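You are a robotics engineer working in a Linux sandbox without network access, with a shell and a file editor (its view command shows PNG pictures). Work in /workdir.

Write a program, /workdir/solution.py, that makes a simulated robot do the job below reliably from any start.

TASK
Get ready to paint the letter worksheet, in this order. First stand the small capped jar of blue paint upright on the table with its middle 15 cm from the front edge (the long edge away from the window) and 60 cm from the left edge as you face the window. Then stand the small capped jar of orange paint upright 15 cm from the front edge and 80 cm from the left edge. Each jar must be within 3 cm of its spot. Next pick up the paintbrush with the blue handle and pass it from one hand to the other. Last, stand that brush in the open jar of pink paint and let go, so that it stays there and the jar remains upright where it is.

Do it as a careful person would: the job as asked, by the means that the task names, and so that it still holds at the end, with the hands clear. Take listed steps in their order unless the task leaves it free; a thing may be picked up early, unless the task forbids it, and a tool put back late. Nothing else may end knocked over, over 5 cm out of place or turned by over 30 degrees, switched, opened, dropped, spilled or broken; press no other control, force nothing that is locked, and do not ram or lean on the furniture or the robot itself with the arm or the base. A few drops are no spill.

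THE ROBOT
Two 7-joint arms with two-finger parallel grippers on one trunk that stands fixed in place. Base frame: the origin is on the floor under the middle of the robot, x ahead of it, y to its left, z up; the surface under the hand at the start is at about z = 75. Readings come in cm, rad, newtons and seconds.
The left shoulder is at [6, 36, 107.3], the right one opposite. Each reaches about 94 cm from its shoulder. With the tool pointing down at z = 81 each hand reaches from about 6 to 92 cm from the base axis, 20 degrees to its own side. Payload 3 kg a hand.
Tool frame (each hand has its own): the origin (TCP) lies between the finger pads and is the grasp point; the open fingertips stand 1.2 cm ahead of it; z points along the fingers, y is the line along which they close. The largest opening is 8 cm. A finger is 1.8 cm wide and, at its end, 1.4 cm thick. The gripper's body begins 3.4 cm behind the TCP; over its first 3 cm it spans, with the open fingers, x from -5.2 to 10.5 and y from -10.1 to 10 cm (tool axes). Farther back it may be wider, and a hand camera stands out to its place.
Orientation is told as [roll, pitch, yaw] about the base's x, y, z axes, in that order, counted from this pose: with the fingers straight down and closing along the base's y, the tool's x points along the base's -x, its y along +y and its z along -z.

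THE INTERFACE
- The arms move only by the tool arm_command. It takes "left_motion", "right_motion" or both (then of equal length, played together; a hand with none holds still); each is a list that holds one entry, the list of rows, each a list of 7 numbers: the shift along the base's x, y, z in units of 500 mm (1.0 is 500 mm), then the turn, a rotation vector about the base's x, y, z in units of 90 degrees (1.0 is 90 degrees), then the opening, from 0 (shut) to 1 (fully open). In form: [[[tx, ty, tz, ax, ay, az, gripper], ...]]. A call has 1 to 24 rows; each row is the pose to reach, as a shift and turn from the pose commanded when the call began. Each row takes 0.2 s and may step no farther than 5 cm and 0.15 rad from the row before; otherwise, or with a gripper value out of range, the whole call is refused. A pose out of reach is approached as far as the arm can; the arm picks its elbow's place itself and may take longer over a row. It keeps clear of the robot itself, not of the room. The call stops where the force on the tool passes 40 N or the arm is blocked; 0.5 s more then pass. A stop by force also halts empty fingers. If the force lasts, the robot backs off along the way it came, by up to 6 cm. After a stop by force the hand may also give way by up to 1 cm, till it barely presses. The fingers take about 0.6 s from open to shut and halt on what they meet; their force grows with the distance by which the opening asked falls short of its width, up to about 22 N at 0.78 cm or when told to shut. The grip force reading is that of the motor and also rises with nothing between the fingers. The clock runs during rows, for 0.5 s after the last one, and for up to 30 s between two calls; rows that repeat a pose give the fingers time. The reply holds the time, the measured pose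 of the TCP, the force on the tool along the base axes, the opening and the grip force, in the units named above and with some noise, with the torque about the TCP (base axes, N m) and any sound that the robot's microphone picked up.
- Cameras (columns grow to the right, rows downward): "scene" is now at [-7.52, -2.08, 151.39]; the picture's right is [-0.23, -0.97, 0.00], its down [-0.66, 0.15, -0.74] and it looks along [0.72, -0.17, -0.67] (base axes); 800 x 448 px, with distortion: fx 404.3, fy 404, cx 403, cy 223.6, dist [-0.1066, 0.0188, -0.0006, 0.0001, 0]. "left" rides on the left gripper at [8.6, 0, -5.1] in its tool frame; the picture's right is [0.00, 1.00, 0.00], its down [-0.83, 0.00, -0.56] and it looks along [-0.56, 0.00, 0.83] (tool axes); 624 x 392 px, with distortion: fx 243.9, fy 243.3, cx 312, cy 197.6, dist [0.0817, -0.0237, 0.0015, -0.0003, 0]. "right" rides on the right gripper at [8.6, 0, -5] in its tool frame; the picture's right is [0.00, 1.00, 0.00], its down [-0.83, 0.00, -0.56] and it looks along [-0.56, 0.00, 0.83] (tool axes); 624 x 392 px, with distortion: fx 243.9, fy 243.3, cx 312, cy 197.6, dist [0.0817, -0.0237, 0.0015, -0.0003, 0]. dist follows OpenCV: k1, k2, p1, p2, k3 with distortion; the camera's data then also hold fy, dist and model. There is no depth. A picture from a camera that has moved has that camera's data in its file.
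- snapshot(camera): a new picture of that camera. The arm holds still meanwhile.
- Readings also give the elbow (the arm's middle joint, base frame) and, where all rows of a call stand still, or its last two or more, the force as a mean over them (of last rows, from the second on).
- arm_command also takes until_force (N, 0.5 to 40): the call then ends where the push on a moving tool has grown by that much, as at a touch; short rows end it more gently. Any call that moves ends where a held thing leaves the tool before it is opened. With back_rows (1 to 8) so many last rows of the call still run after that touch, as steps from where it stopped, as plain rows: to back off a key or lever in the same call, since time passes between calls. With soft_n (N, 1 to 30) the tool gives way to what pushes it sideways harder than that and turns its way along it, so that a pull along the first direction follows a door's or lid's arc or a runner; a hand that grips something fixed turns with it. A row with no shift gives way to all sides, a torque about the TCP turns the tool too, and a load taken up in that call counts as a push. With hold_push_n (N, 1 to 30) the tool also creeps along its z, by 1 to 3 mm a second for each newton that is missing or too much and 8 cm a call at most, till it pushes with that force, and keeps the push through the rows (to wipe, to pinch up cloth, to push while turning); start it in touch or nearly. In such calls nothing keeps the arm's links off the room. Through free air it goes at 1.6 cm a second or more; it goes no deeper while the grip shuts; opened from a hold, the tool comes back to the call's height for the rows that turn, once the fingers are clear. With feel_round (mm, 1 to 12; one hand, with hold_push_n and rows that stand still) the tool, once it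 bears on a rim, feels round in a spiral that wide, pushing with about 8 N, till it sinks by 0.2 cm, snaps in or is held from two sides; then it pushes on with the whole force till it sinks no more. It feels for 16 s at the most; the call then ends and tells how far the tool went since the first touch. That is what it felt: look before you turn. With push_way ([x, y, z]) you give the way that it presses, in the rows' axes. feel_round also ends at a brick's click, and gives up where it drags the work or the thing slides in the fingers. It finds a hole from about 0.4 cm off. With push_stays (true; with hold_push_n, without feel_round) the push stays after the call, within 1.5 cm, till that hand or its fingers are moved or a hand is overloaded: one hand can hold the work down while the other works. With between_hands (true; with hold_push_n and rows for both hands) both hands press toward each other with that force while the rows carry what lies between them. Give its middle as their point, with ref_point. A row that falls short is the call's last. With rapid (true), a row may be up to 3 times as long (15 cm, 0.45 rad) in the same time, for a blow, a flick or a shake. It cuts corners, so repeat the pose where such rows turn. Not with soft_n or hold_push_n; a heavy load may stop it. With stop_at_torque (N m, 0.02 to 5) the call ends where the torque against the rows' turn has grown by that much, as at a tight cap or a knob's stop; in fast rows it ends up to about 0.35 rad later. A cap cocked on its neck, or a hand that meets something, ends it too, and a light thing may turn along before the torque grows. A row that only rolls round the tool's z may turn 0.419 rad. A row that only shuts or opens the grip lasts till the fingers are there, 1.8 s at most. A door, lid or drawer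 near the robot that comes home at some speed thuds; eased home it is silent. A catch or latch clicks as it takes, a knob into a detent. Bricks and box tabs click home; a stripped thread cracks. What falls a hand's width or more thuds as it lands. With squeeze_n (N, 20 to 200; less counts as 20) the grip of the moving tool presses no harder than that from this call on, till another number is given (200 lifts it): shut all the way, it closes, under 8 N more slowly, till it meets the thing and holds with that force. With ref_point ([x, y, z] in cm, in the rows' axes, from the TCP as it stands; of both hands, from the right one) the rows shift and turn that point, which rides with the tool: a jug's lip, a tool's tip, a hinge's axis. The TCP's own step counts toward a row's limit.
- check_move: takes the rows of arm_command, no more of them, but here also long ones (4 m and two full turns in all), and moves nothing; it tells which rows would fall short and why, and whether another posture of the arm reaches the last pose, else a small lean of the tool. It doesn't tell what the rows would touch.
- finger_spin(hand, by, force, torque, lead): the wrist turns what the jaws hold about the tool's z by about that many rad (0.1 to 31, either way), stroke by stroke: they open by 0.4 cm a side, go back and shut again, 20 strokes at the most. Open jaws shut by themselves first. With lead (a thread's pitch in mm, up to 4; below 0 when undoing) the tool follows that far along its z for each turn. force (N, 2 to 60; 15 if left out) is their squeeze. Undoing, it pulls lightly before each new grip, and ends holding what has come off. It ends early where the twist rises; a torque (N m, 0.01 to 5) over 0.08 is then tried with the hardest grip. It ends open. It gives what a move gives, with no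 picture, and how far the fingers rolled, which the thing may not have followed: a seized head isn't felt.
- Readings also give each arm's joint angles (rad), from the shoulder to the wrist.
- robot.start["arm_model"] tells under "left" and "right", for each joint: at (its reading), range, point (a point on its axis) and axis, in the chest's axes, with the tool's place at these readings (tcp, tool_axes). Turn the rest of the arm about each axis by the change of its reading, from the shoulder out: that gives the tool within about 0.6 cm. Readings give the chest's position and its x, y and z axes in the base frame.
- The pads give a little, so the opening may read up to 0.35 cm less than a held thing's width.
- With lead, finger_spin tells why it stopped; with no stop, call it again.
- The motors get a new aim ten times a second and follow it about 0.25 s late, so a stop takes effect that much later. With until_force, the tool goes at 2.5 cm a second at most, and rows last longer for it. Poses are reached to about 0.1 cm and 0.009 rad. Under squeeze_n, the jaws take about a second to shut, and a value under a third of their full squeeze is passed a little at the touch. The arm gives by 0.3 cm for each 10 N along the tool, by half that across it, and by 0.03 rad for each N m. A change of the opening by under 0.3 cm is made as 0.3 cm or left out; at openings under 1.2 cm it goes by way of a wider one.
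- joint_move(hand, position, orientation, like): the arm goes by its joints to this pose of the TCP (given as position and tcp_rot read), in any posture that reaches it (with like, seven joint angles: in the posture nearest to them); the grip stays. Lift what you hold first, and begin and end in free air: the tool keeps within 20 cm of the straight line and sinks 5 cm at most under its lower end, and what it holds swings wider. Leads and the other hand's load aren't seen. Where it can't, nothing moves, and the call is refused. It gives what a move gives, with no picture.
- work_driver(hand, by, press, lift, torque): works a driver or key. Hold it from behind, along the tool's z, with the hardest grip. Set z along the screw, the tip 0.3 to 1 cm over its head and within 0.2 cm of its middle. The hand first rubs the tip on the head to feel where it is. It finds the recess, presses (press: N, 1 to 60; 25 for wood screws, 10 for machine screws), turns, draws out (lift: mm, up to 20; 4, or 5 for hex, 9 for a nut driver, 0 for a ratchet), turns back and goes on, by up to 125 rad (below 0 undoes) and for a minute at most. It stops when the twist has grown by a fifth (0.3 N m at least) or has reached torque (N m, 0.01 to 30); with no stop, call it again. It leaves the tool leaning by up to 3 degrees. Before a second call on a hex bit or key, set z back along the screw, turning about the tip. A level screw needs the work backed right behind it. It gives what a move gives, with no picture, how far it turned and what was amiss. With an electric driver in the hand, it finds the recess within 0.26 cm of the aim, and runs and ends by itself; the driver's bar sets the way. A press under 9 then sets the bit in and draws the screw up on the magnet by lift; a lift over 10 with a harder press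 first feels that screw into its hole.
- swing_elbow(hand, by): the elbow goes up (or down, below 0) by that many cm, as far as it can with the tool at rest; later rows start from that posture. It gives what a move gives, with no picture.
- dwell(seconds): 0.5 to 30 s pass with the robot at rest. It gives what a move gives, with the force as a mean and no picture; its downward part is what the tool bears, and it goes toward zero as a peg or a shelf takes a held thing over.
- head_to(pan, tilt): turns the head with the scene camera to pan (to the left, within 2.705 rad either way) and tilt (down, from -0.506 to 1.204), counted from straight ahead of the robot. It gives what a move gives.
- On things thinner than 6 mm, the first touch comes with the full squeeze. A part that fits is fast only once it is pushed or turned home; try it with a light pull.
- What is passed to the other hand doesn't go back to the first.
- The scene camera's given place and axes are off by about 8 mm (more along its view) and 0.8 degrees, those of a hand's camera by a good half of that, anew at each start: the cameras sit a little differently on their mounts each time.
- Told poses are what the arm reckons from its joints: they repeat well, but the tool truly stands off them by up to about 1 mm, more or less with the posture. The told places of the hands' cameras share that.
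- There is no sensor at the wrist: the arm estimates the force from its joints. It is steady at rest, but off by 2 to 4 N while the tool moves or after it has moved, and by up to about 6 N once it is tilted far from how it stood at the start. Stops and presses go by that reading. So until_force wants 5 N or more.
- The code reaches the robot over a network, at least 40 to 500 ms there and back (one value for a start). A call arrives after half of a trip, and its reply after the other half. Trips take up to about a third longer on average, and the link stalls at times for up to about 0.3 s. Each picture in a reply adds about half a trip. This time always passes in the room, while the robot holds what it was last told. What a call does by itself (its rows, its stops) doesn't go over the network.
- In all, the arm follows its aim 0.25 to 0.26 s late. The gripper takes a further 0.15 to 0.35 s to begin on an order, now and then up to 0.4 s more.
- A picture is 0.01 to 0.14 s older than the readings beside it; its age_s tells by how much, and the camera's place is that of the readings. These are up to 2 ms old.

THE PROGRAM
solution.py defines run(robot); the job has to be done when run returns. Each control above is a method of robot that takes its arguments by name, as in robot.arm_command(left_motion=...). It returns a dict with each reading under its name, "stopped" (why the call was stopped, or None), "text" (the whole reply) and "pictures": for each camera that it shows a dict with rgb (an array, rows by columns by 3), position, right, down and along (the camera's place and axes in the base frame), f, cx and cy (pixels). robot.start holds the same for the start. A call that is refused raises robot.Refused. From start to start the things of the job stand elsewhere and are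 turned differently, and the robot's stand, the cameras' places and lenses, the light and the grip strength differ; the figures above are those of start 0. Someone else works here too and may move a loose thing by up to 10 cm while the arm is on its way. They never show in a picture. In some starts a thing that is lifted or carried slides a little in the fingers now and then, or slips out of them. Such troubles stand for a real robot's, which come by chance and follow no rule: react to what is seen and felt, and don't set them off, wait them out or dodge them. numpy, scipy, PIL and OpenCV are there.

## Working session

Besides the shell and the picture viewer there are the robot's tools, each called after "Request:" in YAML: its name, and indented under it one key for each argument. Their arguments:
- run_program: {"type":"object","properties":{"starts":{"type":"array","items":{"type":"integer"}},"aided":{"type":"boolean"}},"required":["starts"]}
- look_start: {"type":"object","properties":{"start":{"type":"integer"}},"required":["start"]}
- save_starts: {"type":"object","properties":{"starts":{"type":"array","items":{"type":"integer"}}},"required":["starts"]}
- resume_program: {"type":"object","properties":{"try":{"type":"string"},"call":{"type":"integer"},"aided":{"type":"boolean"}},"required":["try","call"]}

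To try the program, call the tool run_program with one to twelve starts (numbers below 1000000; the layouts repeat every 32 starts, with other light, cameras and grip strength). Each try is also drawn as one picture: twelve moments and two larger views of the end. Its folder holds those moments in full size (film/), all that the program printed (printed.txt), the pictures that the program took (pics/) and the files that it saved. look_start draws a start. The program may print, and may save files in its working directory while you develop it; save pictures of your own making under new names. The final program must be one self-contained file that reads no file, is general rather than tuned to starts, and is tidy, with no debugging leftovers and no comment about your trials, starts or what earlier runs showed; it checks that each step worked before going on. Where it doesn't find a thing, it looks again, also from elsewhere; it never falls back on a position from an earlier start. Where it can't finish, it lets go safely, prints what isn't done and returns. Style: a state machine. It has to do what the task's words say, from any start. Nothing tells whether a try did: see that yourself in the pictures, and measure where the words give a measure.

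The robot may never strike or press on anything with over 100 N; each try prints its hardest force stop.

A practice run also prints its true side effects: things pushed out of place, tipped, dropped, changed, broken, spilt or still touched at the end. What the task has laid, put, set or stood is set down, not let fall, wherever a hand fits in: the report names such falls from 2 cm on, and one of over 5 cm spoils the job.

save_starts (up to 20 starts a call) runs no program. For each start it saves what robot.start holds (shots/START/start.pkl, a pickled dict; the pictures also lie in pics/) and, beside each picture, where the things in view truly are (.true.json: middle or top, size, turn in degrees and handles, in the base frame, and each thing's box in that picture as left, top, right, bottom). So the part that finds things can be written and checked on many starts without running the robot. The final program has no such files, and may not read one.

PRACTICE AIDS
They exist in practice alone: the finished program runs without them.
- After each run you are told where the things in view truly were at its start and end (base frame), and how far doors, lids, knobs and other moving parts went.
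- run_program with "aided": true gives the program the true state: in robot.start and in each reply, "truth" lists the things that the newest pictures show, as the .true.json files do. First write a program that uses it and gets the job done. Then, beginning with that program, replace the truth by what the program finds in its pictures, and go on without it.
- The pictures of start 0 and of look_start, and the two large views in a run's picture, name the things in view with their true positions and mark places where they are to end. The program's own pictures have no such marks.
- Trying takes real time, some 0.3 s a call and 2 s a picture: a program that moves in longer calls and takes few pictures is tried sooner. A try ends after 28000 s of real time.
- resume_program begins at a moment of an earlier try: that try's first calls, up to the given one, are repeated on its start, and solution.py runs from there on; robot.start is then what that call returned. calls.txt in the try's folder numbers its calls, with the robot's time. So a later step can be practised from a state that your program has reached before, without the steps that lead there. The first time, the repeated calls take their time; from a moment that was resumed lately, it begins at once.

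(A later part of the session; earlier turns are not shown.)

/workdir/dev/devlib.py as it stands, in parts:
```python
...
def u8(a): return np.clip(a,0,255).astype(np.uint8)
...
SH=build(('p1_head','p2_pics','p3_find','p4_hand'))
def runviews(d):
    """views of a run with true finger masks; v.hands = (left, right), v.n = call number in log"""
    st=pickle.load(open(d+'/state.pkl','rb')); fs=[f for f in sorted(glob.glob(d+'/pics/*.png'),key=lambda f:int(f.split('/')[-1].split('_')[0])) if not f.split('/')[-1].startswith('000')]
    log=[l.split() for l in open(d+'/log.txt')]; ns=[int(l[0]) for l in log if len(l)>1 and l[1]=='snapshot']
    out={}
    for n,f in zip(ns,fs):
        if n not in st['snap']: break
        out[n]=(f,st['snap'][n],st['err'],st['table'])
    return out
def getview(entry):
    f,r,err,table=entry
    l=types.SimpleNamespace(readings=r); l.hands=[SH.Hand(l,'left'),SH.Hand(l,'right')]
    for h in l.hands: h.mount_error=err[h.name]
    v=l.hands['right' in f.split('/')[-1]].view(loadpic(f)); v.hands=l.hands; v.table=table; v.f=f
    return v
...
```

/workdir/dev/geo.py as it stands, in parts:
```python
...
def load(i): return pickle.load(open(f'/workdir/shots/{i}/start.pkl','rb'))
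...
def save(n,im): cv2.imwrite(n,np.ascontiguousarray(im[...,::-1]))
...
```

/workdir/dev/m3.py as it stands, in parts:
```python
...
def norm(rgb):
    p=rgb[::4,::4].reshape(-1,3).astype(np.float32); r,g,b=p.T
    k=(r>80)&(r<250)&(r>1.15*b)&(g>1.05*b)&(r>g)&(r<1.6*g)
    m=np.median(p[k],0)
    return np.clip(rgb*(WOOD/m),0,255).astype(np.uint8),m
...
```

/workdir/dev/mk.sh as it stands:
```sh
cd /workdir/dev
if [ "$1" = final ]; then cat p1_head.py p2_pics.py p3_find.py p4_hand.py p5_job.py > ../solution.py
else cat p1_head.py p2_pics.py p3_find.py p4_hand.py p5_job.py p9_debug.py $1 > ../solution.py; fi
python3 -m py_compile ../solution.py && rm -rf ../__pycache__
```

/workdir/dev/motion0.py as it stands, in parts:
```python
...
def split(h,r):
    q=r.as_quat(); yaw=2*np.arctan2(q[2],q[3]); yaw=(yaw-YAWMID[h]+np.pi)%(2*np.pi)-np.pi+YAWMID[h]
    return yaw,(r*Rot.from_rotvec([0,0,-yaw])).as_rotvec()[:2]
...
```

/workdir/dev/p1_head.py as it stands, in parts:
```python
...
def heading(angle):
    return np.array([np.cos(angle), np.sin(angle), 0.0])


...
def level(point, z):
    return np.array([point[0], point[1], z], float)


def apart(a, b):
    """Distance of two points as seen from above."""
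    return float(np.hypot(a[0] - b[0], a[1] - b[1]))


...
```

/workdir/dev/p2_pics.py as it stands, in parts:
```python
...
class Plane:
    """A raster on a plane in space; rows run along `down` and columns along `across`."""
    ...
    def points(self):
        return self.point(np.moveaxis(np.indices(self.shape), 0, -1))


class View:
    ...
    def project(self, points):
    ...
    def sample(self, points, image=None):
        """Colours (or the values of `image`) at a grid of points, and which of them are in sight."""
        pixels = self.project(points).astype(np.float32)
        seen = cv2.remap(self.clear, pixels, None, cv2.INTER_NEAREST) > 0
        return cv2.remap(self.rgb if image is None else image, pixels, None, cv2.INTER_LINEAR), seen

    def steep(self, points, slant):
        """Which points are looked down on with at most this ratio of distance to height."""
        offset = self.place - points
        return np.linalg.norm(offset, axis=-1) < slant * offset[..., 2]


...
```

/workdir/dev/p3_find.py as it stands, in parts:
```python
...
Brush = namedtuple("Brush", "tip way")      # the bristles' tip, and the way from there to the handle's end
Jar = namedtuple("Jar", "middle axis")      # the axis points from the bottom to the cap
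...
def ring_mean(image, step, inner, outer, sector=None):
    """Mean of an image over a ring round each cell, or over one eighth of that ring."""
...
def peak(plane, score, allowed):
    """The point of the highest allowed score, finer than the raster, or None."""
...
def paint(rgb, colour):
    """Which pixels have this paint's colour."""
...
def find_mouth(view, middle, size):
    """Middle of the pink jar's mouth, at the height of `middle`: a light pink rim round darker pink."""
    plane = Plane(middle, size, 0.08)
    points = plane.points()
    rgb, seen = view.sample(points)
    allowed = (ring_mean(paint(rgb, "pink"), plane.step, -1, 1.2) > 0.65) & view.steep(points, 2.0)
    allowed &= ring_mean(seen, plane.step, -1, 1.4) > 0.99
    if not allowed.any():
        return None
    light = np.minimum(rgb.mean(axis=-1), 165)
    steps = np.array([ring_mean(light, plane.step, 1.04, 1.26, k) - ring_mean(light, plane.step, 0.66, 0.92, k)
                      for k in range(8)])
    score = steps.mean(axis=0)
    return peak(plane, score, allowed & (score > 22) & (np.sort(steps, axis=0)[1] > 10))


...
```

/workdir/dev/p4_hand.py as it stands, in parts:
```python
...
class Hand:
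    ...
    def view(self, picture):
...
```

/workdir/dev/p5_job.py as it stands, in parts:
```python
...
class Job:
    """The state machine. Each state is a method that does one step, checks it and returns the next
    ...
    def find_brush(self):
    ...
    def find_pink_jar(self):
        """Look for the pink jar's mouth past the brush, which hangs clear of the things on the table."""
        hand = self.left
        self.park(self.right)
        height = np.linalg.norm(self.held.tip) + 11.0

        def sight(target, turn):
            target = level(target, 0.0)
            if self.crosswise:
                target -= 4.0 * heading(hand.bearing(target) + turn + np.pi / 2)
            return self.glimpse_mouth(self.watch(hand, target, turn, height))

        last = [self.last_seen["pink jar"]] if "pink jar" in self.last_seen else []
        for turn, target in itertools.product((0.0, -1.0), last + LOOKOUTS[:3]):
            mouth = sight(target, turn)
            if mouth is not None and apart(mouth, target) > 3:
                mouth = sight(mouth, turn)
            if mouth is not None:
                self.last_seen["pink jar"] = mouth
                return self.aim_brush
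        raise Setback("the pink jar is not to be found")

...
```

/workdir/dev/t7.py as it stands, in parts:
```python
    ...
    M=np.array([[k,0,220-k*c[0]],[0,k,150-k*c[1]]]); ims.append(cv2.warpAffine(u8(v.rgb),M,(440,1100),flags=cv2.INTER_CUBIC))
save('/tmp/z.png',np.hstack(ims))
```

Request:
run_program:
  starts: [20,24,40,41,42,43,44,45,46,47]

```text
start 20: the program ran to its end; ended at 290 s after 111 calls; force stops 0; side effects: none; picture: runs/014_start20/film.png
truly, at the start (base frame, cm): 
truly, at the end (base frame, cm): paint jar middle [44.0, 16.9, 76.8], turned -55.0 degrees; painting table top [70.0, 5.0, 75.0], turned -90.0 degrees; paint jar middle [43.9, -3.1, 76.8], turned 148.0 degrees; round brush middle [70.1, 14.6, 83.2], turned -15.0 degrees; paint jar middle [73.8, 13.6, 76.8], turned -90.0 degrees; number block middle [59.9, 48.0, 76.7], turned -93.0 degrees; number block middle [59.5, 54.2, 76.7], turned -78.0 degrees; number block middle [59.9, 60.4, 76.7], turned -95.0 degrees; crayon middle [63.0, 40.5, 75.4], turned 3.0 degrees; letter block middle [66.0, 48.6, 76.7], turned -86.0 degrees; crayon middle [63.6, 38.1, 75.4], turned -4.0 degrees; crayon middle [63.0, 35.7, 75.4], turned 2.0 degrees; shape worksheet middle [67.5, -45.0, 75.0], its own corners [[56.5, -30.5, 75.0], [57.5, -60.2, 75.0], [78.5, -59.5, 75.0], [77.5, -29.8, 75.0]], 100% lying open; letter block middle [66.4, 54.8, 76.7], turned -99.0 degrees; crayon middle [63.6, 33.3, 75.4], turned -2.0 degrees; letter block middle [66.0, 61.0, 76.7], turned -83.0 degrees
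The job is done.

start 24: the program ran to its end; ended at 407 s after 145 calls; force stops 0; side effects: none; picture: runs/014_start24/film.png
truly, at the start (base frame, cm): 
truly, at the end (base frame, cm): paint jar middle [44.2, 16.7, 76.8], turned -54.0 degrees; painting table top [70.0, 5.0, 75.0], turned -90.0 degrees; paint jar middle [44.3, -3.3, 76.8], turned 147.0 degrees; round brush middle [74.6, 10.0, 83.2], turned 99.0 degrees; paint jar middle [73.9, 13.8, 76.8], turned -90.0 degrees; number block middle [59.9, 48.0, 76.7], turned -93.0 degrees; number block middle [59.5, 54.2, 76.7], turned -78.0 degrees; number block middle [59.9, 60.4, 76.7], turned -95.0 degrees; crayon middle [63.0, 40.5, 75.4], turned 3.0 degrees; letter block middle [66.0, 48.6, 76.7], turned -86.0 degrees; crayon middle [63.6, 38.1, 75.4], turned -4.0 degrees; crayon middle [63.0, 35.7, 75.4], turned 2.0 degrees; shape worksheet middle [67.5, -45.0, 75.0], its own corners [[56.5, -30.5, 75.0], [57.5, -60.2, 75.0], [78.5, -59.5, 75.0], [77.5, -29.8, 75.0]], 100% lying open; letter block middle [66.4, 54.8, 76.7], turned -99.0 degrees; crayon middle [63.6, 33.3, 75.4], turned -2.0 degrees; letter block middle [66.0, 61.0, 76.7], turned -83.0 degrees
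pass_brush: the right hand lost the brush
find_pink_jar: the left hand lost the brush
The job is done.

start 40: the program ran to its end; ended at 290 s after 114 calls; force stops 0; side effects: none; picture: runs/014_start40/film.png
truly, at the start (base frame, cm): 
truly, at the end (base frame, cm): paint jar middle [39.1, 21.9, 76.8], turned -55.0 degrees; painting table top [65.0, 10.0, 75.0], turned -90.0 degrees; paint jar middle [39.2, 1.9, 76.8], turned 148.0 degrees; round brush middle [66.4, 19.8, 83.2], turned -15.0 degrees; paint jar middle [70.1, 18.8, 76.8], turned 83.0 degrees; number block middle [54.9, 53.0, 76.7], turned -93.0 degrees; number block middle [54.5, 59.2, 76.7], turned -78.0 degrees; crayon middle [58.0, 45.5, 75.4], turned 3.0 degrees; crayon middle [58.6, 43.1, 75.4], turned -4.0 degrees; crayon middle [58.0, 40.7, 75.4], turned 2.0 degrees; letter block middle [61.0, 53.6, 76.7], turned -86.0 degrees; crayon middle [58.6, 38.3, 75.4], turned -2.0 degrees; number block middle [54.9, 65.4, 76.7], turned -95.0 degrees; shape worksheet middle [62.5, -40.0, 75.0], its own corners [[51.5, -25.5, 75.0], [52.5, -55.2, 75.0], [73.5, -54.5, 75.0], [72.5, -24.8, 75.0]], 100% lying open; letter block middle [61.4, 59.8, 76.7], turned -99.0 degrees; jar cap middle [39.1, 21.9, 78.3], turned -55.0 degrees
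The job is done.

start 41: the program ran to its end; ended at 273 s after 112 calls; force stops 0; side effects: none; picture: runs/014_start41/film.png
truly, at the start (base frame, cm): 
truly, at the end (base frame, cm): paint jar middle [44.2, 16.8, 76.8], turned -55.0 degrees; painting table top [70.0, 5.0, 75.0], turned -90.0 degrees; paint jar middle [44.1, -3.3, 76.8], turned 148.0 degrees; round brush middle [70.2, 14.9, 83.2], turned -18.0 degrees; paint jar middle [73.8, 13.6, 76.8], turned -90.0 degrees; number block middle [59.9, 48.0, 76.7], turned -93.0 degrees; number block middle [59.5, 54.2, 76.7], turned -78.0 degrees; number block middle [59.9, 60.4, 76.7], turned -95.0 degrees; crayon middle [63.0, 40.5, 75.4], turned 3.0 degrees; letter block middle [66.0, 48.6, 76.7], turned -86.0 degrees; crayon middle [63.6, 38.1, 75.4], turned -4.0 degrees; crayon middle [63.0, 35.7, 75.4], turned 2.0 degrees; shape worksheet middle [67.5, -45.0, 75.0], its own corners [[56.5, -30.5, 75.0], [57.5, -60.2, 75.0], [78.5, -59.5, 75.0], [77.5, -29.8, 75.0]], 100% lying open; letter block middle [66.4, 54.8, 76.7], turned -99.0 degrees; crayon middle [63.6, 33.3, 75.4], turned -2.0 degrees; letter block middle [66.0, 61.0, 76.7], turned -83.0 degrees
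The job is done.

start 42: the program ran to its end; ended at 282 s after 112 calls; force stops 0; side effects: none; picture: runs/014_start42/film.png
truly, at the start (base frame, cm): 
truly, at the end (base frame, cm): paint jar middle [44.3, 17.0, 76.8], turned -55.0 degrees; painting table top [70.0, 5.0, 75.0], turned -90.0 degrees; paint jar middle [44.3, -3.1, 76.8], turned 148.0 degrees; round brush middle [71.7, 13.1, 83.2], turned -20.0 degrees; paint jar middle [75.3, 11.9, 76.8], turned 12.0 degrees; number block middle [59.9, 48.0, 76.7], turned -93.0 degrees; number block middle [59.5, 54.2, 76.7], turned -78.0 degrees; number block middle [59.9, 60.4, 76.7], turned -95.0 degrees; crayon middle [63.0, 40.5, 75.4], turned 3.0 degrees; letter block middle [66.0, 48.6, 76.7], turned -86.0 degrees; crayon middle [63.6, 38.1, 75.4], turned -4.0 degrees; crayon middle [63.0, 35.7, 75.4], turned 2.0 degrees; letter block middle [66.4, 54.8, 76.7], turned -99.0 degrees; shape worksheet middle [67.5, -45.0, 75.0], its own corners [[56.5, -30.5, 75.0], [57.5, -60.2, 75.0], [78.5, -59.5, 75.0], [77.5, -29.8, 75.0]], 100% lying open; crayon middle [63.6, 33.3, 75.4], turned -2.0 degrees; letter block middle [66.0, 61.0, 76.7], turned -83.0 degrees
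The job is done.

start 43: the program ran to its end; ended at 317 s after 124 calls; force stops 0; side effects: none; picture: runs/014_start43/film.png
truly, at the start (base frame, cm): 
truly, at the end (base frame, cm): paint jar middle [44.1, 11.8, 76.8], turned -48.0 degrees; painting table top [70.0, 0.0, 75.0], turned -90.0 degrees; paint jar middle [44.0, -8.2, 76.8], turned 148.0 degrees; round brush middle [71.3, 8.4, 83.2], turned -22.0 degrees; paint jar middle [74.9, 7.1, 76.8], turned 177.0 degrees; number block middle [59.5, 49.2, 76.7], turned -78.0 degrees; number block middle [59.9, 43.0, 76.7], turned -93.0 degrees; number block middle [59.9, 55.4, 76.7], turned -95.0 degrees; letter block middle [66.0, 43.6, 76.7], turned -86.0 degrees; letter block middle [66.4, 49.8, 76.7], turned -99.0 degrees; crayon middle [63.0, 35.5, 75.4], turned 3.0 degrees; letter block middle [66.0, 56.0, 76.7], turned -83.0 degrees; shape worksheet middle [67.5, -50.0, 75.0], its own corners [[56.5, -35.5, 75.0], [57.5, -65.2, 75.0], [78.5, -64.5, 75.0], [77.5, -34.8, 75.0]], 100% lying open; crayon middle [63.6, 33.1, 75.4], turned -4.0 degrees; crayon middle [63.0, 30.7, 75.4], turned 2.0 degrees; crayon middle [63.6, 28.3, 75.4], turned -2.0 degrees
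set_down_jar: the left hand lost the blue jar
The job is done.

start 44: the program ran to its end; ended at 300 s after 113 calls; force stops 0; side effects: none; picture: runs/014_start44/film.png
truly, at the start (base frame, cm): 
truly, at the end (base frame, cm): paint jar middle [49.1, 16.6, 76.8], turned -55.0 degrees; painting table top [75.0, 5.0, 75.0], turned -90.0 degrees; paint jar middle [49.1, -3.1, 76.8], turned 148.0 degrees; round brush middle [74.9, 14.6, 83.2], turned -14.0 degrees; paint jar middle [78.8, 13.6, 76.8], turned -91.0 degrees; number block middle [64.9, 48.0, 76.7], turned -93.0 degrees; number block middle [64.5, 54.2, 76.7], turned -78.0 degrees; number block middle [64.9, 60.4, 76.7], turned -95.0 degrees; crayon middle [68.0, 40.5, 75.4], turned 3.0 degrees; letter block middle [71.0, 48.6, 76.7], turned -86.0 degrees; crayon middle [68.6, 38.1, 75.4], turned -4.0 degrees; jar cap middle [49.1, 16.6, 78.3], turned -55.0 degrees; crayon middle [68.0, 35.7, 75.4], turned 2.0 degrees; shape worksheet middle [72.5, -45.0, 75.0], its own corners [[61.5, -30.5, 75.0], [62.5, -60.2, 75.0], [83.5, -59.5, 75.0], [82.5, -29.8, 75.0]], 100% lying open; letter block middle [71.4, 54.8, 76.7], turned -99.0 degrees; crayon middle [68.6, 33.3, 75.4], turned -2.0 degrees
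The job is done.

start 45: the program ran to its end; ended at 269 s after 112 calls; force stops 0; side effects: none; picture: runs/014_start45/film.png
truly, at the start (base frame, cm): 
truly, at the end (base frame, cm): paint jar middle [44.3, 22.0, 76.8], turned -55.0 degrees; painting table top [70.0, 10.0, 75.0], turned -90.0 degrees; paint jar middle [44.4, 1.9, 76.8], turned 148.0 degrees; round brush middle [71.1, 20.9, 83.2], turned -17.0 degrees; paint jar middle [75.0, 19.7, 76.8], turned -95.0 degrees; number block middle [59.9, 53.0, 76.7], turned -93.0 degrees; number block middle [59.5, 59.2, 76.7], turned -78.0 degrees; crayon middle [63.0, 45.5, 75.4], turned 3.0 degrees; jar cap middle [44.3, 22.0, 78.3], turned -55.0 degrees; crayon middle [63.6, 43.1, 75.4], turned -4.0 degrees; crayon middle [63.0, 40.7, 75.4], turned 2.0 degrees; number block middle [59.9, 65.4, 76.7], turned -95.0 degrees; crayon middle [63.6, 38.3, 75.4], turned -2.0 degrees; letter block middle [66.0, 53.6, 76.7], turned -86.0 degrees; shape worksheet middle [67.5, -40.0, 75.0], its own corners [[56.5, -25.5, 75.0], [57.5, -55.2, 75.0], [78.5, -54.5, 75.0], [77.5, -24.8, 75.0]], 100% lying open; letter block middle [66.4, 59.8, 76.7], turned -99.0 degrees
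The job is done.

start 46: the program ran to its end; ended at 284 s after 112 calls; force stops 0; side effects: none; picture: runs/014_start46/film.png
truly, at the start (base frame, cm): 
truly, at the end (base frame, cm): paint jar middle [38.9, 11.7, 76.8], turned -56.0 degrees; painting table top [65.0, 0.0, 75.0], turned -90.0 degrees; paint jar middle [38.9, -8.2, 76.8], turned 148.0 degrees; round brush middle [65.1, 10.1, 83.3], turned -22.0 degrees; paint jar middle [68.8, 8.6, 76.8], turned -90.0 degrees; number block middle [54.5, 49.2, 76.7], turned -78.0 degrees; number block middle [54.9, 43.0, 76.7], turned -93.0 degrees; number block middle [54.9, 55.4, 76.7], turned -95.0 degrees; letter block middle [61.0, 43.6, 76.7], turned -86.0 degrees; letter block middle [61.4, 49.8, 76.7], turned -99.0 degrees; letter block middle [61.0, 56.0, 76.7], turned -83.0 degrees; shape worksheet middle [62.5, -50.0, 75.0], its own corners [[51.5, -35.5, 75.0], [52.5, -65.2, 75.0], [73.5, -64.5, 75.0], [72.5, -34.8, 75.0]], 100% lying open; crayon middle [58.0, 35.5, 75.4], turned 3.0 degrees; crayon middle [58.6, 33.1, 75.4], turned -4.0 degrees; crayon middle [58.0, 30.7, 75.4], turned 2.0 degrees; crayon middle [58.6, 28.3, 75.4], turned -2.0 degrees
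The job is done.

start 47: the program ran to its end; ended at 288 s after 111 calls; force stops 0; side effects: none; picture: runs/014_start47/film.png
truly, at the start (base frame, cm): 
truly, at the end (base frame, cm): paint jar middle [44.2, 16.9, 76.8], turned -55.0 degrees; painting table top [70.0, 5.0, 75.0], turned -90.0 degrees; paint jar middle [44.3, -3.1, 76.8], turned 148.0 degrees; round brush middle [70.0, 15.0, 83.3], turned -18.0 degrees; paint jar middle [73.8, 13.6, 76.8], turned -91.0 degrees; number block middle [59.9, 48.0, 76.7], turned -93.0 degrees; number block middle [59.5, 54.2, 76.7], turned -78.0 degrees; number block middle [59.9, 60.4, 76.7], turned -95.0 degrees; crayon middle [63.0, 40.5, 75.4], turned 3.0 degrees; letter block middle [66.0, 48.6, 76.7], turned -86.0 degrees; crayon middle [63.6, 38.1, 75.4], turned -4.0 degrees; crayon middle [63.0, 35.7, 75.4], turned 2.0 degrees; shape worksheet middle [67.5, -45.0, 75.0], its own corners [[56.5, -30.5, 75.0], [57.5, -60.2, 75.0], [78.5, -59.5, 75.0], [77.5, -29.8, 75.0]], 100% lying open; letter block middle [66.4, 54.8, 76.7], turned -99.0 degrees; crayon middle [63.6, 33.3, 75.4], turned -2.0 degrees; letter block middle [66.0, 61.0, 76.7], turned -83.0 degrees
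The job is done.
```

Request:
save_starts:
  starts: [20,24,40,41,42,43,44,45,46,47]

```text
shots/20: start.pkl, 
shots/24: start.pkl, 
shots/40: start.pkl, 
shots/41: start.pkl, 
shots/42: start.pkl, 
shots/43: start.pkl, 
shots/44: start.pkl, 
shots/45: start.pkl, 
shots/46: start.pkl, 
shots/47: start.pkl, 
```

```bash
cd /workdir; ls shots | tr '\n' ' '; ls shots/40 shots/40/pics; python3 - <<'E'
import json,glob,re,numpy as np
for s in (20,24,40,41,42,43,44,45,46,47):
    things={}
    for f in glob.glob(f'/workdir/shots/{s}/pics/*.true.json'):
        j=json.load(open(f)); j=j if isinstance(j,list) else j.get('things',j)
        for t in j:
            if isinstance(t,dict) and re.search('paint jar|brush',str(t.get('name',t))): things[str(t.get('middle'))]=t
    print(s,[(t.get('name'),t.get('middle'),t.get('turn')) for t in things.values()][:12])
    t=open(f'/workdir/runs/014_start{s}/log.txt').read()
    print('   ',re.findall(r'Jar\(middle=array\((\[[^\]]*\])',t),re.findall(r'>> find_brush.*?Brush\(tip=array\((\[[^\]]*\])\), way=array\((\[[^\]]*\])',t,re.S)[:1])
E
```

```text
0 1 10 11 12 13 14 15 16 17 18 19 2 20 21 22 23 24 25 26 27 28 29 3 30 31 4 40 41 42 43 44 45 46 47 5 6 7 8 9 shots/40:
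pics
start.pkl

shots/40/pics:
000_left.json
000_left.png
000_right.json
000_right.png
000_scene.json
000_scene.png
20 []
    ['[62.07,  7.38, 76.79]', '[44.11, 16.86, 76.79]', '[67.36,  5.58, 76.79]', '[44.02, -3.18, 76.79]'] [('[ 46.4 , -30.51,  75.23]', '[0.14, 0.99, 0.  ]')]
24 []
    ['[61.84,  7.29, 76.83]', '[44.16, 16.6 , 76.83]', '[67.13,  5.5 , 76.83]', '[44.21, -3.41, 76.83]'] [('[ 64.07, -28.57,  75.27]', '[-0.95,  0.31,  0.  ]')]
40 []
    ['[57.05, 12.42, 76.86]', '[39.21, 21.93, 76.86]', '[62.33, 10.62, 76.86]', '[39.31,  1.85, 76.86]'] [('[76.61, -4.89, 75.3 ]', '[0.32, 0.95, 0.  ]')]
41 []
    ['[61.96,  7.36, 76.81]', '[44.19, 16.75, 76.81]', '[67.25,  5.57, 76.81]', '[44.19, -3.37, 76.81]'] [('[ 75.72, -24.44,  75.25]', '[-1.  , -0.05,  0.  ]')]
42 []
    ['[62.11,  7.37, 76.95]', '[44.48, 16.9 , 76.95]', '[67.4 ,  5.57, 76.95]', '[44.46, -3.21, 76.95]'] [('[57.89, -8.96, 75.39]', '[-1.  ,  0.03,  0.  ]')]
43 []
    ['[61.95,  2.35, 76.82]', '[58.02,  4.5 , 76.82]', '[44.14, 11.69, 76.82]', '[67.23,  0.56, 76.82]', '[44.03, -8.3 , 76.82]'] [('[ 74.32, -21.4 ,  76.74]', '[-1.  ,  0.  , -0.08]')]
44 []
    ['[66.97,  7.4 , 76.81]', '[49.16, 16.63, 76.81]', '[72.28,  5.61, 76.81]', '[49.21, -3.14, 76.81]'] [('[52.97,  2.31, 75.25]', '[ 0.33, -0.94,  0.  ]')]
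45 []
    ['[62.01, 12.32, 76.93]', '[44.43, 21.93, 76.93]', '[67.28, 10.52, 76.93]', '[44.5 ,  1.83, 76.93]'] [('[ 74.53, -11.28,  76.76]', '[-1.  ,  0.  , -0.07]')]
46 []
    ['[56.95,  2.33, 76.9 ]', '[38.95, 11.62, 76.9 ]', '[62.24,  0.55, 76.9 ]', '[38.94, -8.25, 76.9 ]'] [('[ 43.07, -21.41,  75.34]', '[-0.62, -0.79,  0.  ]')]
47 []
    ['[61.92,  7.46, 76.78]', '[44.25, 16.98, 76.78]', '[67.22,  5.66, 76.78]', '[44.32, -3.03, 76.78]'] [('[ 50.62, -31.26,  75.22]', '[-0.64,  0.77,  0.  ]')]
```

```bash
cd /workdir; ls shots/8/pics | head; python3 - <<'E'
import glob,re,numpy as np,collections
by=collections.defaultdict(list)
for d in sorted(glob.glob('/workdir/runs/0*/log.txt')):
    s=int(d.split('start')[1].split('/')[0]); t=open(d).read()
    b=re.findall(r'>> find_brush.*?Brush\(tip=array\((\[[^\]]*\])\), way=array\((\[[^\]]*\])',t,re.S)[:1]
    p=re.findall(r"'pink jar': array\((\[[^\]]*\])",t)[:1]
    if b: by[s%32].append(f"{d.split('/')[3][:3]}/{s} b{np.round(eval(b[0][0])[:2],1)} p{np.round(eval(p[0])[:2],1) if p else ''}")
for k in sorted(by):
    if len(by[k])>1: print(k,' | '.join(by[k]))
E
```

```text
000_left.json
000_left.png
000_right.json
000_right.png
000_scene.json
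000_scene.png
0 009/0 b[ 74.6 -11.3] p[75.8 18. ] | 010/0 b[ 74.6 -11.3] p[75.9 18. ]
1 009/1 b[ 64.7 -16.3] p[80.7 14.5] | 012/1 b[ 64.6 -16.4] p[76.9 14.5] | 013/1 b[ 64.6 -16.4] p[80.7 14.4]
2 009/2 b[56.8 -2.4] p[79.   8.7] | 012/2 b[56.9 -2.4] p[79.   8.7] | 013/2 b[56.9 -2.4] p[79.   8.7]
4 009/4 b[ 44.4 -30.7] p[75.9 14.5] | 010/4 b[ 44.4 -30.7] p[75.9 14.5]
5 009/5 b[ 53.8 -31.3] p[74.   8.7] | 013/5 b[ 54.  -31.2] p[74.   8.6]
6 009/6 b[ 50.9 -12.6] p[78.8  8.7] | 013/6 b[ 50.9 -12.6] p[78.8  8.8]
7 009/7 b[ 36.4 -27.3] p[73.8 13.7] | 012/7 b[ 36.4 -27.2] p[73.8 13.7] | 013/7 b[ 36.4 -27.2] p[73.8 13.7]
8 009/8 b[76.4 -5. ] p[70.1 18.7] | 012/8 b[76.5 -5.1] p[70.1 18.7] | 014/40 b[76.6 -4.9] p[70.3 18.8]
9 009/9 b[ 75.9 -24.4] p[74.  13.7] | 013/9 b[ 75.8 -24.4] p[74.  13.7] | 014/41 b[ 75.7 -24.4] p[73.9 13.6]
10 009/10 b[57.9 -8.8] p[75.3 11.9] | 013/10 b[57.8 -8.8] p[75.3 11.9] | 014/42 b[57.9 -9. ] p[75.6 11.7]
11 009/11 b[ 74.6 -21.2] p[75.   7.1] | 010/11 b[ 74.6 -21.2] p[75.1  7.1] | 014/43 b[ 74.3 -21.4] p[74.9  6.9]
12 010/12 b[52.8  2.2] p[78.9 13.5] | 014/44 b[53.   2.3] p[78.8 13.7]
13 010/13 b[ 74.5 -11.2] p[75.  19.8] | 013/13 b[ 74.5 -11.2] p[72.6 19.8] | 014/45 b[ 74.5 -11.3] p[75.1 19.8]
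14 010/14 b[ 43.  -21.2] p[68.9  8.6] | 014/46 b[ 43.1 -21.4] p[68.9  8.6]
15 010/15 b[ 50.7 -31.4] p[74.  13.8] | 014/47 b[ 50.6 -31.3] p[73.8 13.7]
20 011/20 b[ 46.4 -30.5] p[74.  13.6] | 014/20 b[ 46.4 -30.5] p[74.  13.6]
```

```bash
cd /workdir/dev; cat > t10.py <<'E'
from devlib import *
ims=[]
for d in sorted(glob.glob('../runs/01[1234]_start*')):
    if not glob.glob(d+'/state.pkl'): continue
    R=runviews(d); L=[]
    for n in sorted(R):
        if n>110: break
        v=getview(R[n]); m=SH.find_mouth(v,SH.level(v.place,v.table+SH.MOUTH_HEIGHT),(72,72))
        if m is not None: L.append((n,m,v))
    if not L: continue
    med=np.median([m for _,m,_ in L],axis=0)
    bad=[(n,m,v) for n,m,v in L if SH.apart(m,med)>0.7]
    print(d[8:],len(L),med,[(n,m-med) for n,m,v in bad],flush=True)
    for n,m,v in bad:
        c=v.project(m[None])[0]; k=4
        M=np.array([[k,0,150-k*c[0]],[0,k,150-k*c[1]]]); im=cv2.warpAffine(u8(v.rgb),M,(300,300),flags=cv2.INTER_CUBIC); cv2.circle(im,(150,150),3,(0,255,0),-1); cv2.putText(im,f'{d[8:]} {n}',(5,22),0,.6,(0,255,255),2); ims.append(im)
ims=ims[:18]
while len(ims)%6: ims.append(ims[0]*0)
save('/tmp/z.png',np.vstack([np.hstack(ims[i:i+6]) for i in range(0,len(ims),6)]))
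E
timeout 560 python3 t10.py
```

```text
011_start19 14 [73.95 13.61 78.52] [(21, array([-3.7 , -3.23,  0.  ]))]
011_start20 13 [74.05 13.64 78.52] [(17, array([-1.84, -2.83,  0.  ]))]
011_start22 15 [73.84 13.7  78.62] [(15, array([-3.22, -3.86,  0.  ])), (21, array([-3.49, -3.13,  0.  ]))]
011_start23 17 [68.97 13.63 78.66] [(15, array([-2.82, -3.78,  0.  ])), (19, array([-2.16, -2.93,  0.  ]))]
011_start24 23 [73.78 13.51 78.56] []
011_start25 14 [73.94 18.51 78.68] [(21, array([-3.74, -3.65,  0.  ]))]
011_start26 9 [78.97 18.64 78.56] [(21, array([-4.06, -3.51,  0.  ]))]
011_start27 18 [74.    8.63 78.52] [(19, array([-2.53, -2.7 ,  0.  ]))]
011_start29 13 [75.79 12.05 78.68] [(49, array([-4.08, -0.52,  0.  ]))]
011_start30 14 [73.87 18.53 78.56] [(21, array([-3.83, -3.77,  0.  ]))]
011_start31 14 [74.   18.74 78.59] []
011_start53 9 [73.97 18.68 78.55] []
012_start1 8 [80.68 14.47 78.54] [(6, array([-3.76,  1.06,  0.  ])), (15, array([-4.08, -4.03,  0.  ]))]
012_start2 7 [78.99  8.71 78.64] []
012_start5 12 [73.95  8.67 78.58] [(19, array([-2.44, -2.75,  0.  ])), (21, array([-3.01, -2.48,  0.  ]))]
012_start6 10 [78.82  8.74 78.56] [(62, array([-1.11,  0.06,  0.  ]))]
012_start7 10 [73.84 13.7  78.59] [(17, array([-1.12, -3.38,  0.  ])), (101, array([-1.09,  0.08,  0.  ]))]
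012_start8 11 [70.05 18.71 78.59] [(106, array([-2.35, -0.34,  0.  ]))]
013_start1 3 [80.69 14.44 78.53] [(15, array([-4.16, -3.91,  0.  ]))]
013_start10 11 [75.29 11.91 78.58] [(10, array([-2.57,  0.66,  0.  ])), (19, array([-2.55, -2.96,  0.  ])), (35, array([-4.45, -1.47,  0.  ]))]
013_start13 12 [74.94 19.83 78.49] [(6, array([-3.22,  0.74,  0.  ])), (21, array([-3.82, -3.79,  0.  ])), (62, array([-2.3 , -0.58,  0.  ]))]
013_start2 9 [78.99  8.68 78.64] []
013_start5 11 [73.94  8.68 78.61] [(19, array([-2.44, -2.75,  0.  ]))]
013_start6 9 [78.83  8.74 78.58] [(40, array([-1.12, -0.19,  0.  ]))]
013_start7 8 [73.84 13.69 78.59] []
013_start9 10 [74.   13.69 78.53] []
014_start20 14 [74.05 13.62 78.51] [(17, array([-1.25, -3.37,  0.  ]))]
014_start24 10 [73.78 13.55 78.55] [(49, array([-1.14, -0.01,  0.  ]))]
014_start40 15 [70.3  18.77 78.58] [(49, array([-2.38, -0.31,  0.  ]))]
014_start41 15 [73.93 13.62 78.53] [(19, array([-2.39, -2.85,  0.  ]))]
014_start42 14 [75.54 11.7  78.67] [(49, array([-4.63, -0.57,  0.  ]))]
014_start43 14 [74.97  6.98 78.54] [(19, array([-2.64, -2.42,  0.  ])), (24, array([-4.85, -1.54,  0.  ])), (61, array([-4.69, -0.87,  0.  ]))]
014_start44 13 [79.   13.67 78.53] []
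014_start45 15 [75.12 19.72 78.65] [(21, array([-4.04, -4.05,  0.  ])), (49, array([-2.42, -0.54,  0.  ]))]
014_start46 18 [68.9   8.58 78.62] []
014_start47 15 [73.86 13.73 78.5 ] [(21, array([-3.52, -3.17,  0.  ])), (49, array([-1.12,  0.  ,  0.  ]))]
```

View /tmp/z.png

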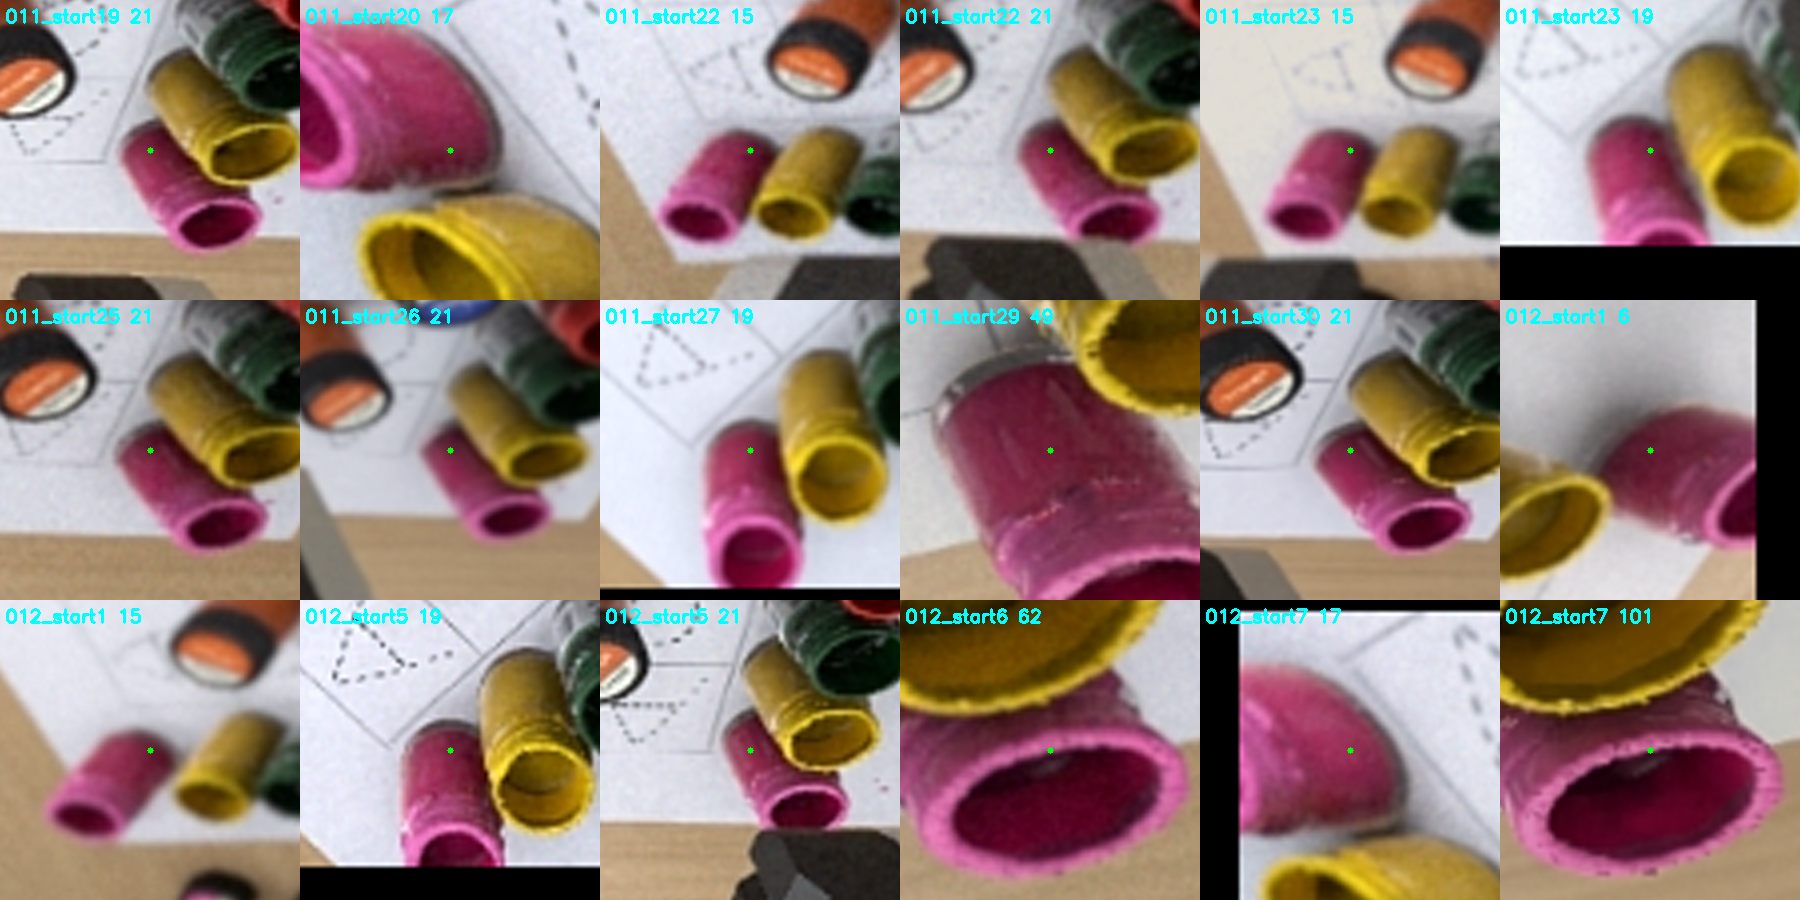

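```bash
cd /workdir/dev; cat > t11.py <<'E'
from devlib import *
from multiprocessing import Pool
def feat(v,m):
    P=SH.Plane(m,(4,4),0.08); rgb,seen=v.sample(P.points()); pk=SH.paint(rgb,'pink'); c=P.shape[0]//2
    light=np.minimum(rgb.mean(axis=-1),165)
    sec=np.sort([SH.ring_mean(pk,P.step,1.0,1.2,k)[c,c] for k in range(8)])
    st=np.sort([SH.ring_mean(light,P.step,1.04,1.26,k)[c,c]-SH.ring_mean(light,P.step,.66,.92,k)[c,c] for k in range(8)])
    return [sec[1],sec.mean(),st[1],st.mean()]
def one(d):
    R=runviews(d); L=[]
    for n in sorted(R):
        v=getview(R[n]); m=SH.find_mouth(v,SH.level(v.place,v.table+SH.MOUTH_HEIGHT),(72,72))
        if m is not None: L.append((n,m,v))
    med=np.median([m for _,m,_ in L],axis=0)
    return [(d,n,SH.apart(m,med),np.linalg.norm(v.place-m)/(v.place-m)[2],np.linalg.norm(v.place-m),*feat(v,m)) for n,m,v in L]
cv2.setNumThreads(1)
ds=[d for d in sorted(glob.glob('../runs/01[134]_start*')) if glob.glob(d+'/state.pkl')]
rows=sum(Pool(4).map(one,ds),[]); pickle.dump(rows,open('/tmp/mouth.pkl','wb'))
A=np.array([r[2:] for r in rows]); good=A[:,0]<0.7
print(good.sum(),(~good).sum())
for name,M in(('good',A[good]),('good steep',A[good&(A[:,1]<1.4)]),('bad',A[~good])):
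    print(name,len(M)); print(np.percentile(M,[0,1,5,25,50,75,95,100],axis=0).T)
E
nproc; timeout 570 python3 t11.py
```

```text
2
520 35
good 520
[[ 0.    0.01  0.01  0.04  0.07  0.1   0.26  0.49]
 [ 1.06  1.06  1.09  1.28  1.6   1.92  1.98  2.01]
 [11.7  12.67 18.53 24.47 30.2  35.18 42.53 51.94]
 [ 0.14  0.33  0.47  1.    1.    1.    1.    1.  ]
 [ 0.6   0.69  0.81  1.    1.    1.    1.    1.  ]
 [-1.92  1.49 10.43 25.61 44.81 59.7  70.09 75.83]
 [42.48 45.51 53.02 63.03 69.56 75.65 80.19 87.69]]
good steep 173
[[ 0.    0.01  0.01  0.05  0.08  0.12  0.35  0.46]
 [ 1.06  1.06  1.07  1.14  1.23  1.27  1.36  1.4 ]
 [11.7  12.36 17.54 19.65 27.07 30.92 34.61 37.01]
 [ 0.14  0.2   0.44  1.    1.    1.    1.    1.  ]
 [ 0.6   0.62  0.74  1.    1.    1.    1.    1.  ]
 [ 4.42  6.34  8.51 16.92 23.3  32.59 54.23 71.52]
 [48.77 51.45 54.53 60.87 64.23 67.36 74.17 82.93]]
bad 35
[[ 1.12  1.14  1.19  3.39  4.11  4.98  5.5   5.72]
 [ 1.22  1.25  1.34  1.43  1.73  1.85  1.99  2.01]
 [13.18 13.37 13.83 16.93 34.17 38.68 44.23 49.05]
 [-0.   -0.   -0.   -0.    0.    0.    0.35  0.44]
 [ 0.26  0.27  0.29  0.36  0.44  0.51  0.69  0.77]
 [ 0.88  1.24  2.67  6.7  10.15 13.29 21.24 22.  ]
 [24.78 25.71 27.74 32.03 36.85 41.1  49.04 50.2 ]]
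```

```bash
cd /workdir/dev; python3 - <<'E'
import pickle,numpy as np
np.set_printoptions(precision=1,suppress=True,linewidth=200)
rows=pickle.load(open('/tmp/mouth.pkl','rb')); A=np.array([r[2:] for r in rows]); good=A[:,0]<0.7; p=A[:,4]*A[:,6]
print(np.sort(p[good])[:25]); print(np.sort(p[~good]))
print([(r[0][8:],r[1],round(r[6],2),round(r[8])) for r,g,q in zip(rows,good,p) if g and q<42])
E
```

```text
[31.3 32.2 32.9 33.9 35.6 35.7 36.  36.3 37.2 37.4 38.1 38.1 38.7 38.8 38.8 39.  39.2 39.5 40.2 40.5 40.7 40.8 41.  41.4 42. ]
[ 9.5 10.7 11.1 11.2 12.4 12.5 13.3 13.7 13.8 13.9 14.1 14.4 14.4 14.6 14.7 14.7 14.8 14.8 15.2 15.2 16.4 16.9 17.1 17.2 18.3 18.5 18.9 19.  19.2 19.4 20.3 21.2 22.2 23.4 23.6]
[('011_start19', 111, np.float32(0.69), 55), ('011_start22', 110, np.float32(0.75), 49), ('011_start22', 114, np.float32(0.87), 44), ('011_start23', 104, np.float32(0.84), 49), ('011_start25', 103, np.float32(0.84), 42), ('011_start26', 100, np.float32(0.68), 56), ('011_start27', 109, np.float32(0.62), 52), ('011_start27', 113, np.float32(0.82), 47), ('011_start29', 100, np.float32(0.71), 57), ('011_start29', 104, np.float32(0.83), 49), ('011_start30', 100, np.float32(0.73), 54), ('011_start53', 124, np.float32(0.6), 55), ('011_start53', 128, np.float32(0.75), 54), ('013_start1', 248, np.float32(0.8), 45), ('013_start2', 148, np.float32(0.8), 43), ('013_start5', 180, np.float32(0.79), 50), ('013_start7', 167, np.float32(0.81), 44), ('013_start9', 204, np.float32(0.79), 49), ('014_start20', 104, np.float32(0.82), 51), ('014_start40', 103, np.float32(0.69), 54), ('014_start40', 107, np.float32(0.86), 47), ('014_start45', 101, np.float32(0.7), 55), ('014_start45', 105, np.float32(0.88), 45), ('014_start46', 101, np.float32(0.62), 51), ('014_start47', 100, np.float32(0.75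), 55)]
```

```bash
cd /workdir/dev; python3 - <<'E'
def edit(f,*pairs):
    s=open(f).read()
    for a,b in pairs:
        assert s.count(a)==1,(f,a)
        s=s.replace(a,b)
    open(f,'w').write(s)
edit('p3_find.py',
('''    allowed = (ring_mean(paint(rgb, "pink"), plane.step, -1, 1.2) > 0.65) & view.steep(points, 2.0)
''','''    pink = paint(rgb, "pink")
    allowed = (ring_mean(pink, plane.step, -1, 1.2) > 0.65) & view.steep(points, 2.2)
'''),
('''    return peak(plane, score, allowed & (score > 22) & (np.sort(steps, axis=0)[1] > 10))
''','''    allowed &= score * ring_mean(pink, plane.step, 1.0, 1.2) > 25
    return peak(plane, score, allowed & (np.sort(steps, axis=0)[1] > 10))
'''))
edit('p5_job.py',('apart(mouth, target) > 3:','apart(mouth, target) > 2:'))
E
cat > x_move.py <<'E'


# dev only: act as if things had been moved after they were measured
import zlib as _z
_rng = [None]; _did = set()
_init = Job.__init__
def _i(self, robot):
    _init(self, robot); _rng[0] = np.random.default_rng(_z.crc32(np.asarray(robot.start["pictures"]["left"]["rgb"]).tobytes()))
Job.__init__ = _i
def _shift(tag):
    s = _rng[0].choice([1.5, 3, 6, 10]) * heading(_rng[0].uniform(0, 6.28)); print("MOVE", tag, np.round(s, 1)); return s
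_pj = Job.pick_jar
def pick_jar(self):
    if self.step not in _did:
        _did.add(self.step); self.jar = Jar(self.jar.middle + _shift(self.step), self.jar.axis); self.last_seen[self.step] = self.jar.middle
    return _pj(self)
Job.pick_jar = pick_jar
_fj = Job.find_jar
def find_jar(self):
    if "s" + self.step not in _did and self.step in self.last_seen:
        _did.add("s" + self.step); self.last_seen[self.step] = self.last_seen[self.step] + _shift("survey " + self.step)
    return _fj(self)
Job.find_jar = find_jar
_pb = Job.pick_brush
def pick_brush(self):
    if "b" not in _did:
        _did.add("b"); s = _shift("brush"); self.brush = Brush(self.brush.tip + s, self.brush.way); self.last_seen["brush"] = self.last_seen["brush"] + s
    return _pb(self)
Job.pick_brush = pick_brush
_ab = Job.aim_brush
def aim_brush(self):
    if "p" not in _did:
        _did.add("p"); self.last_seen["pink jar"] = self.last_seen["pink jar"] + _shift("pink")
    return _ab(self)
Job.aim_brush = aim_brush
E
sh mk.sh x_move.py; timeout 570 python3 t11.py
```

```text
560 1
good 560
[[ 0.    0.01  0.01  0.04  0.07  0.1   0.23  0.5 ]
 [ 1.06  1.07  1.1   1.3   1.7   1.93  2.03  2.22]
 [11.7  13.04 17.64 23.3  29.47 35.18 44.26 53.89]
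 [ 0.19  0.35  0.47  1.    1.    1.    1.    1.  ]
 [ 0.6   0.7   0.82  1.    1.    1.    1.    1.  ]
 [-0.64  5.14 11.7  27.28 45.92 60.02 70.09 75.83]
 [42.36 45.22 53.02 63.11 70.01 75.6  80.15 87.69]]
good steep 172
[[ 0.    0.01  0.01  0.04  0.07  0.11  0.34  0.47]
 [ 1.06  1.06  1.07  1.13  1.23  1.28  1.36  1.4 ]
 [11.7  12.35 17.54 19.63 27.09 30.96 34.61 37.01]
 [ 0.19  0.29  0.46  1.    1.    1.    1.    1.  ]
 [ 0.6   0.66  0.75  1.    1.    1.    1.    1.  ]
 [ 4.42  6.34  8.51 17.09 23.42 32.6  54.34 71.52]
 [48.77 51.92 54.64 60.96 64.25 67.39 74.2  82.93]]
bad 1
[[ 5.42  5.42  5.42  5.42  5.42  5.42  5.42  5.42]
 [ 1.99  1.99  1.99  1.99  1.99  1.99  1.99  1.99]
 [15.17 15.17 15.17 15.17 15.17 15.17 15.17 15.17]
 [ 0.    0.    0.    0.    0.    0.    0.    0.  ]
 [ 0.47  0.47  0.47  0.47  0.47  0.47  0.47  0.47]
 [ 6.71  6.71  6.71  6.71  6.71  6.71  6.71  6.71]
 [49.65 49.65 49.65 49.65 49.65 49.65 49.65 49.65]]
```

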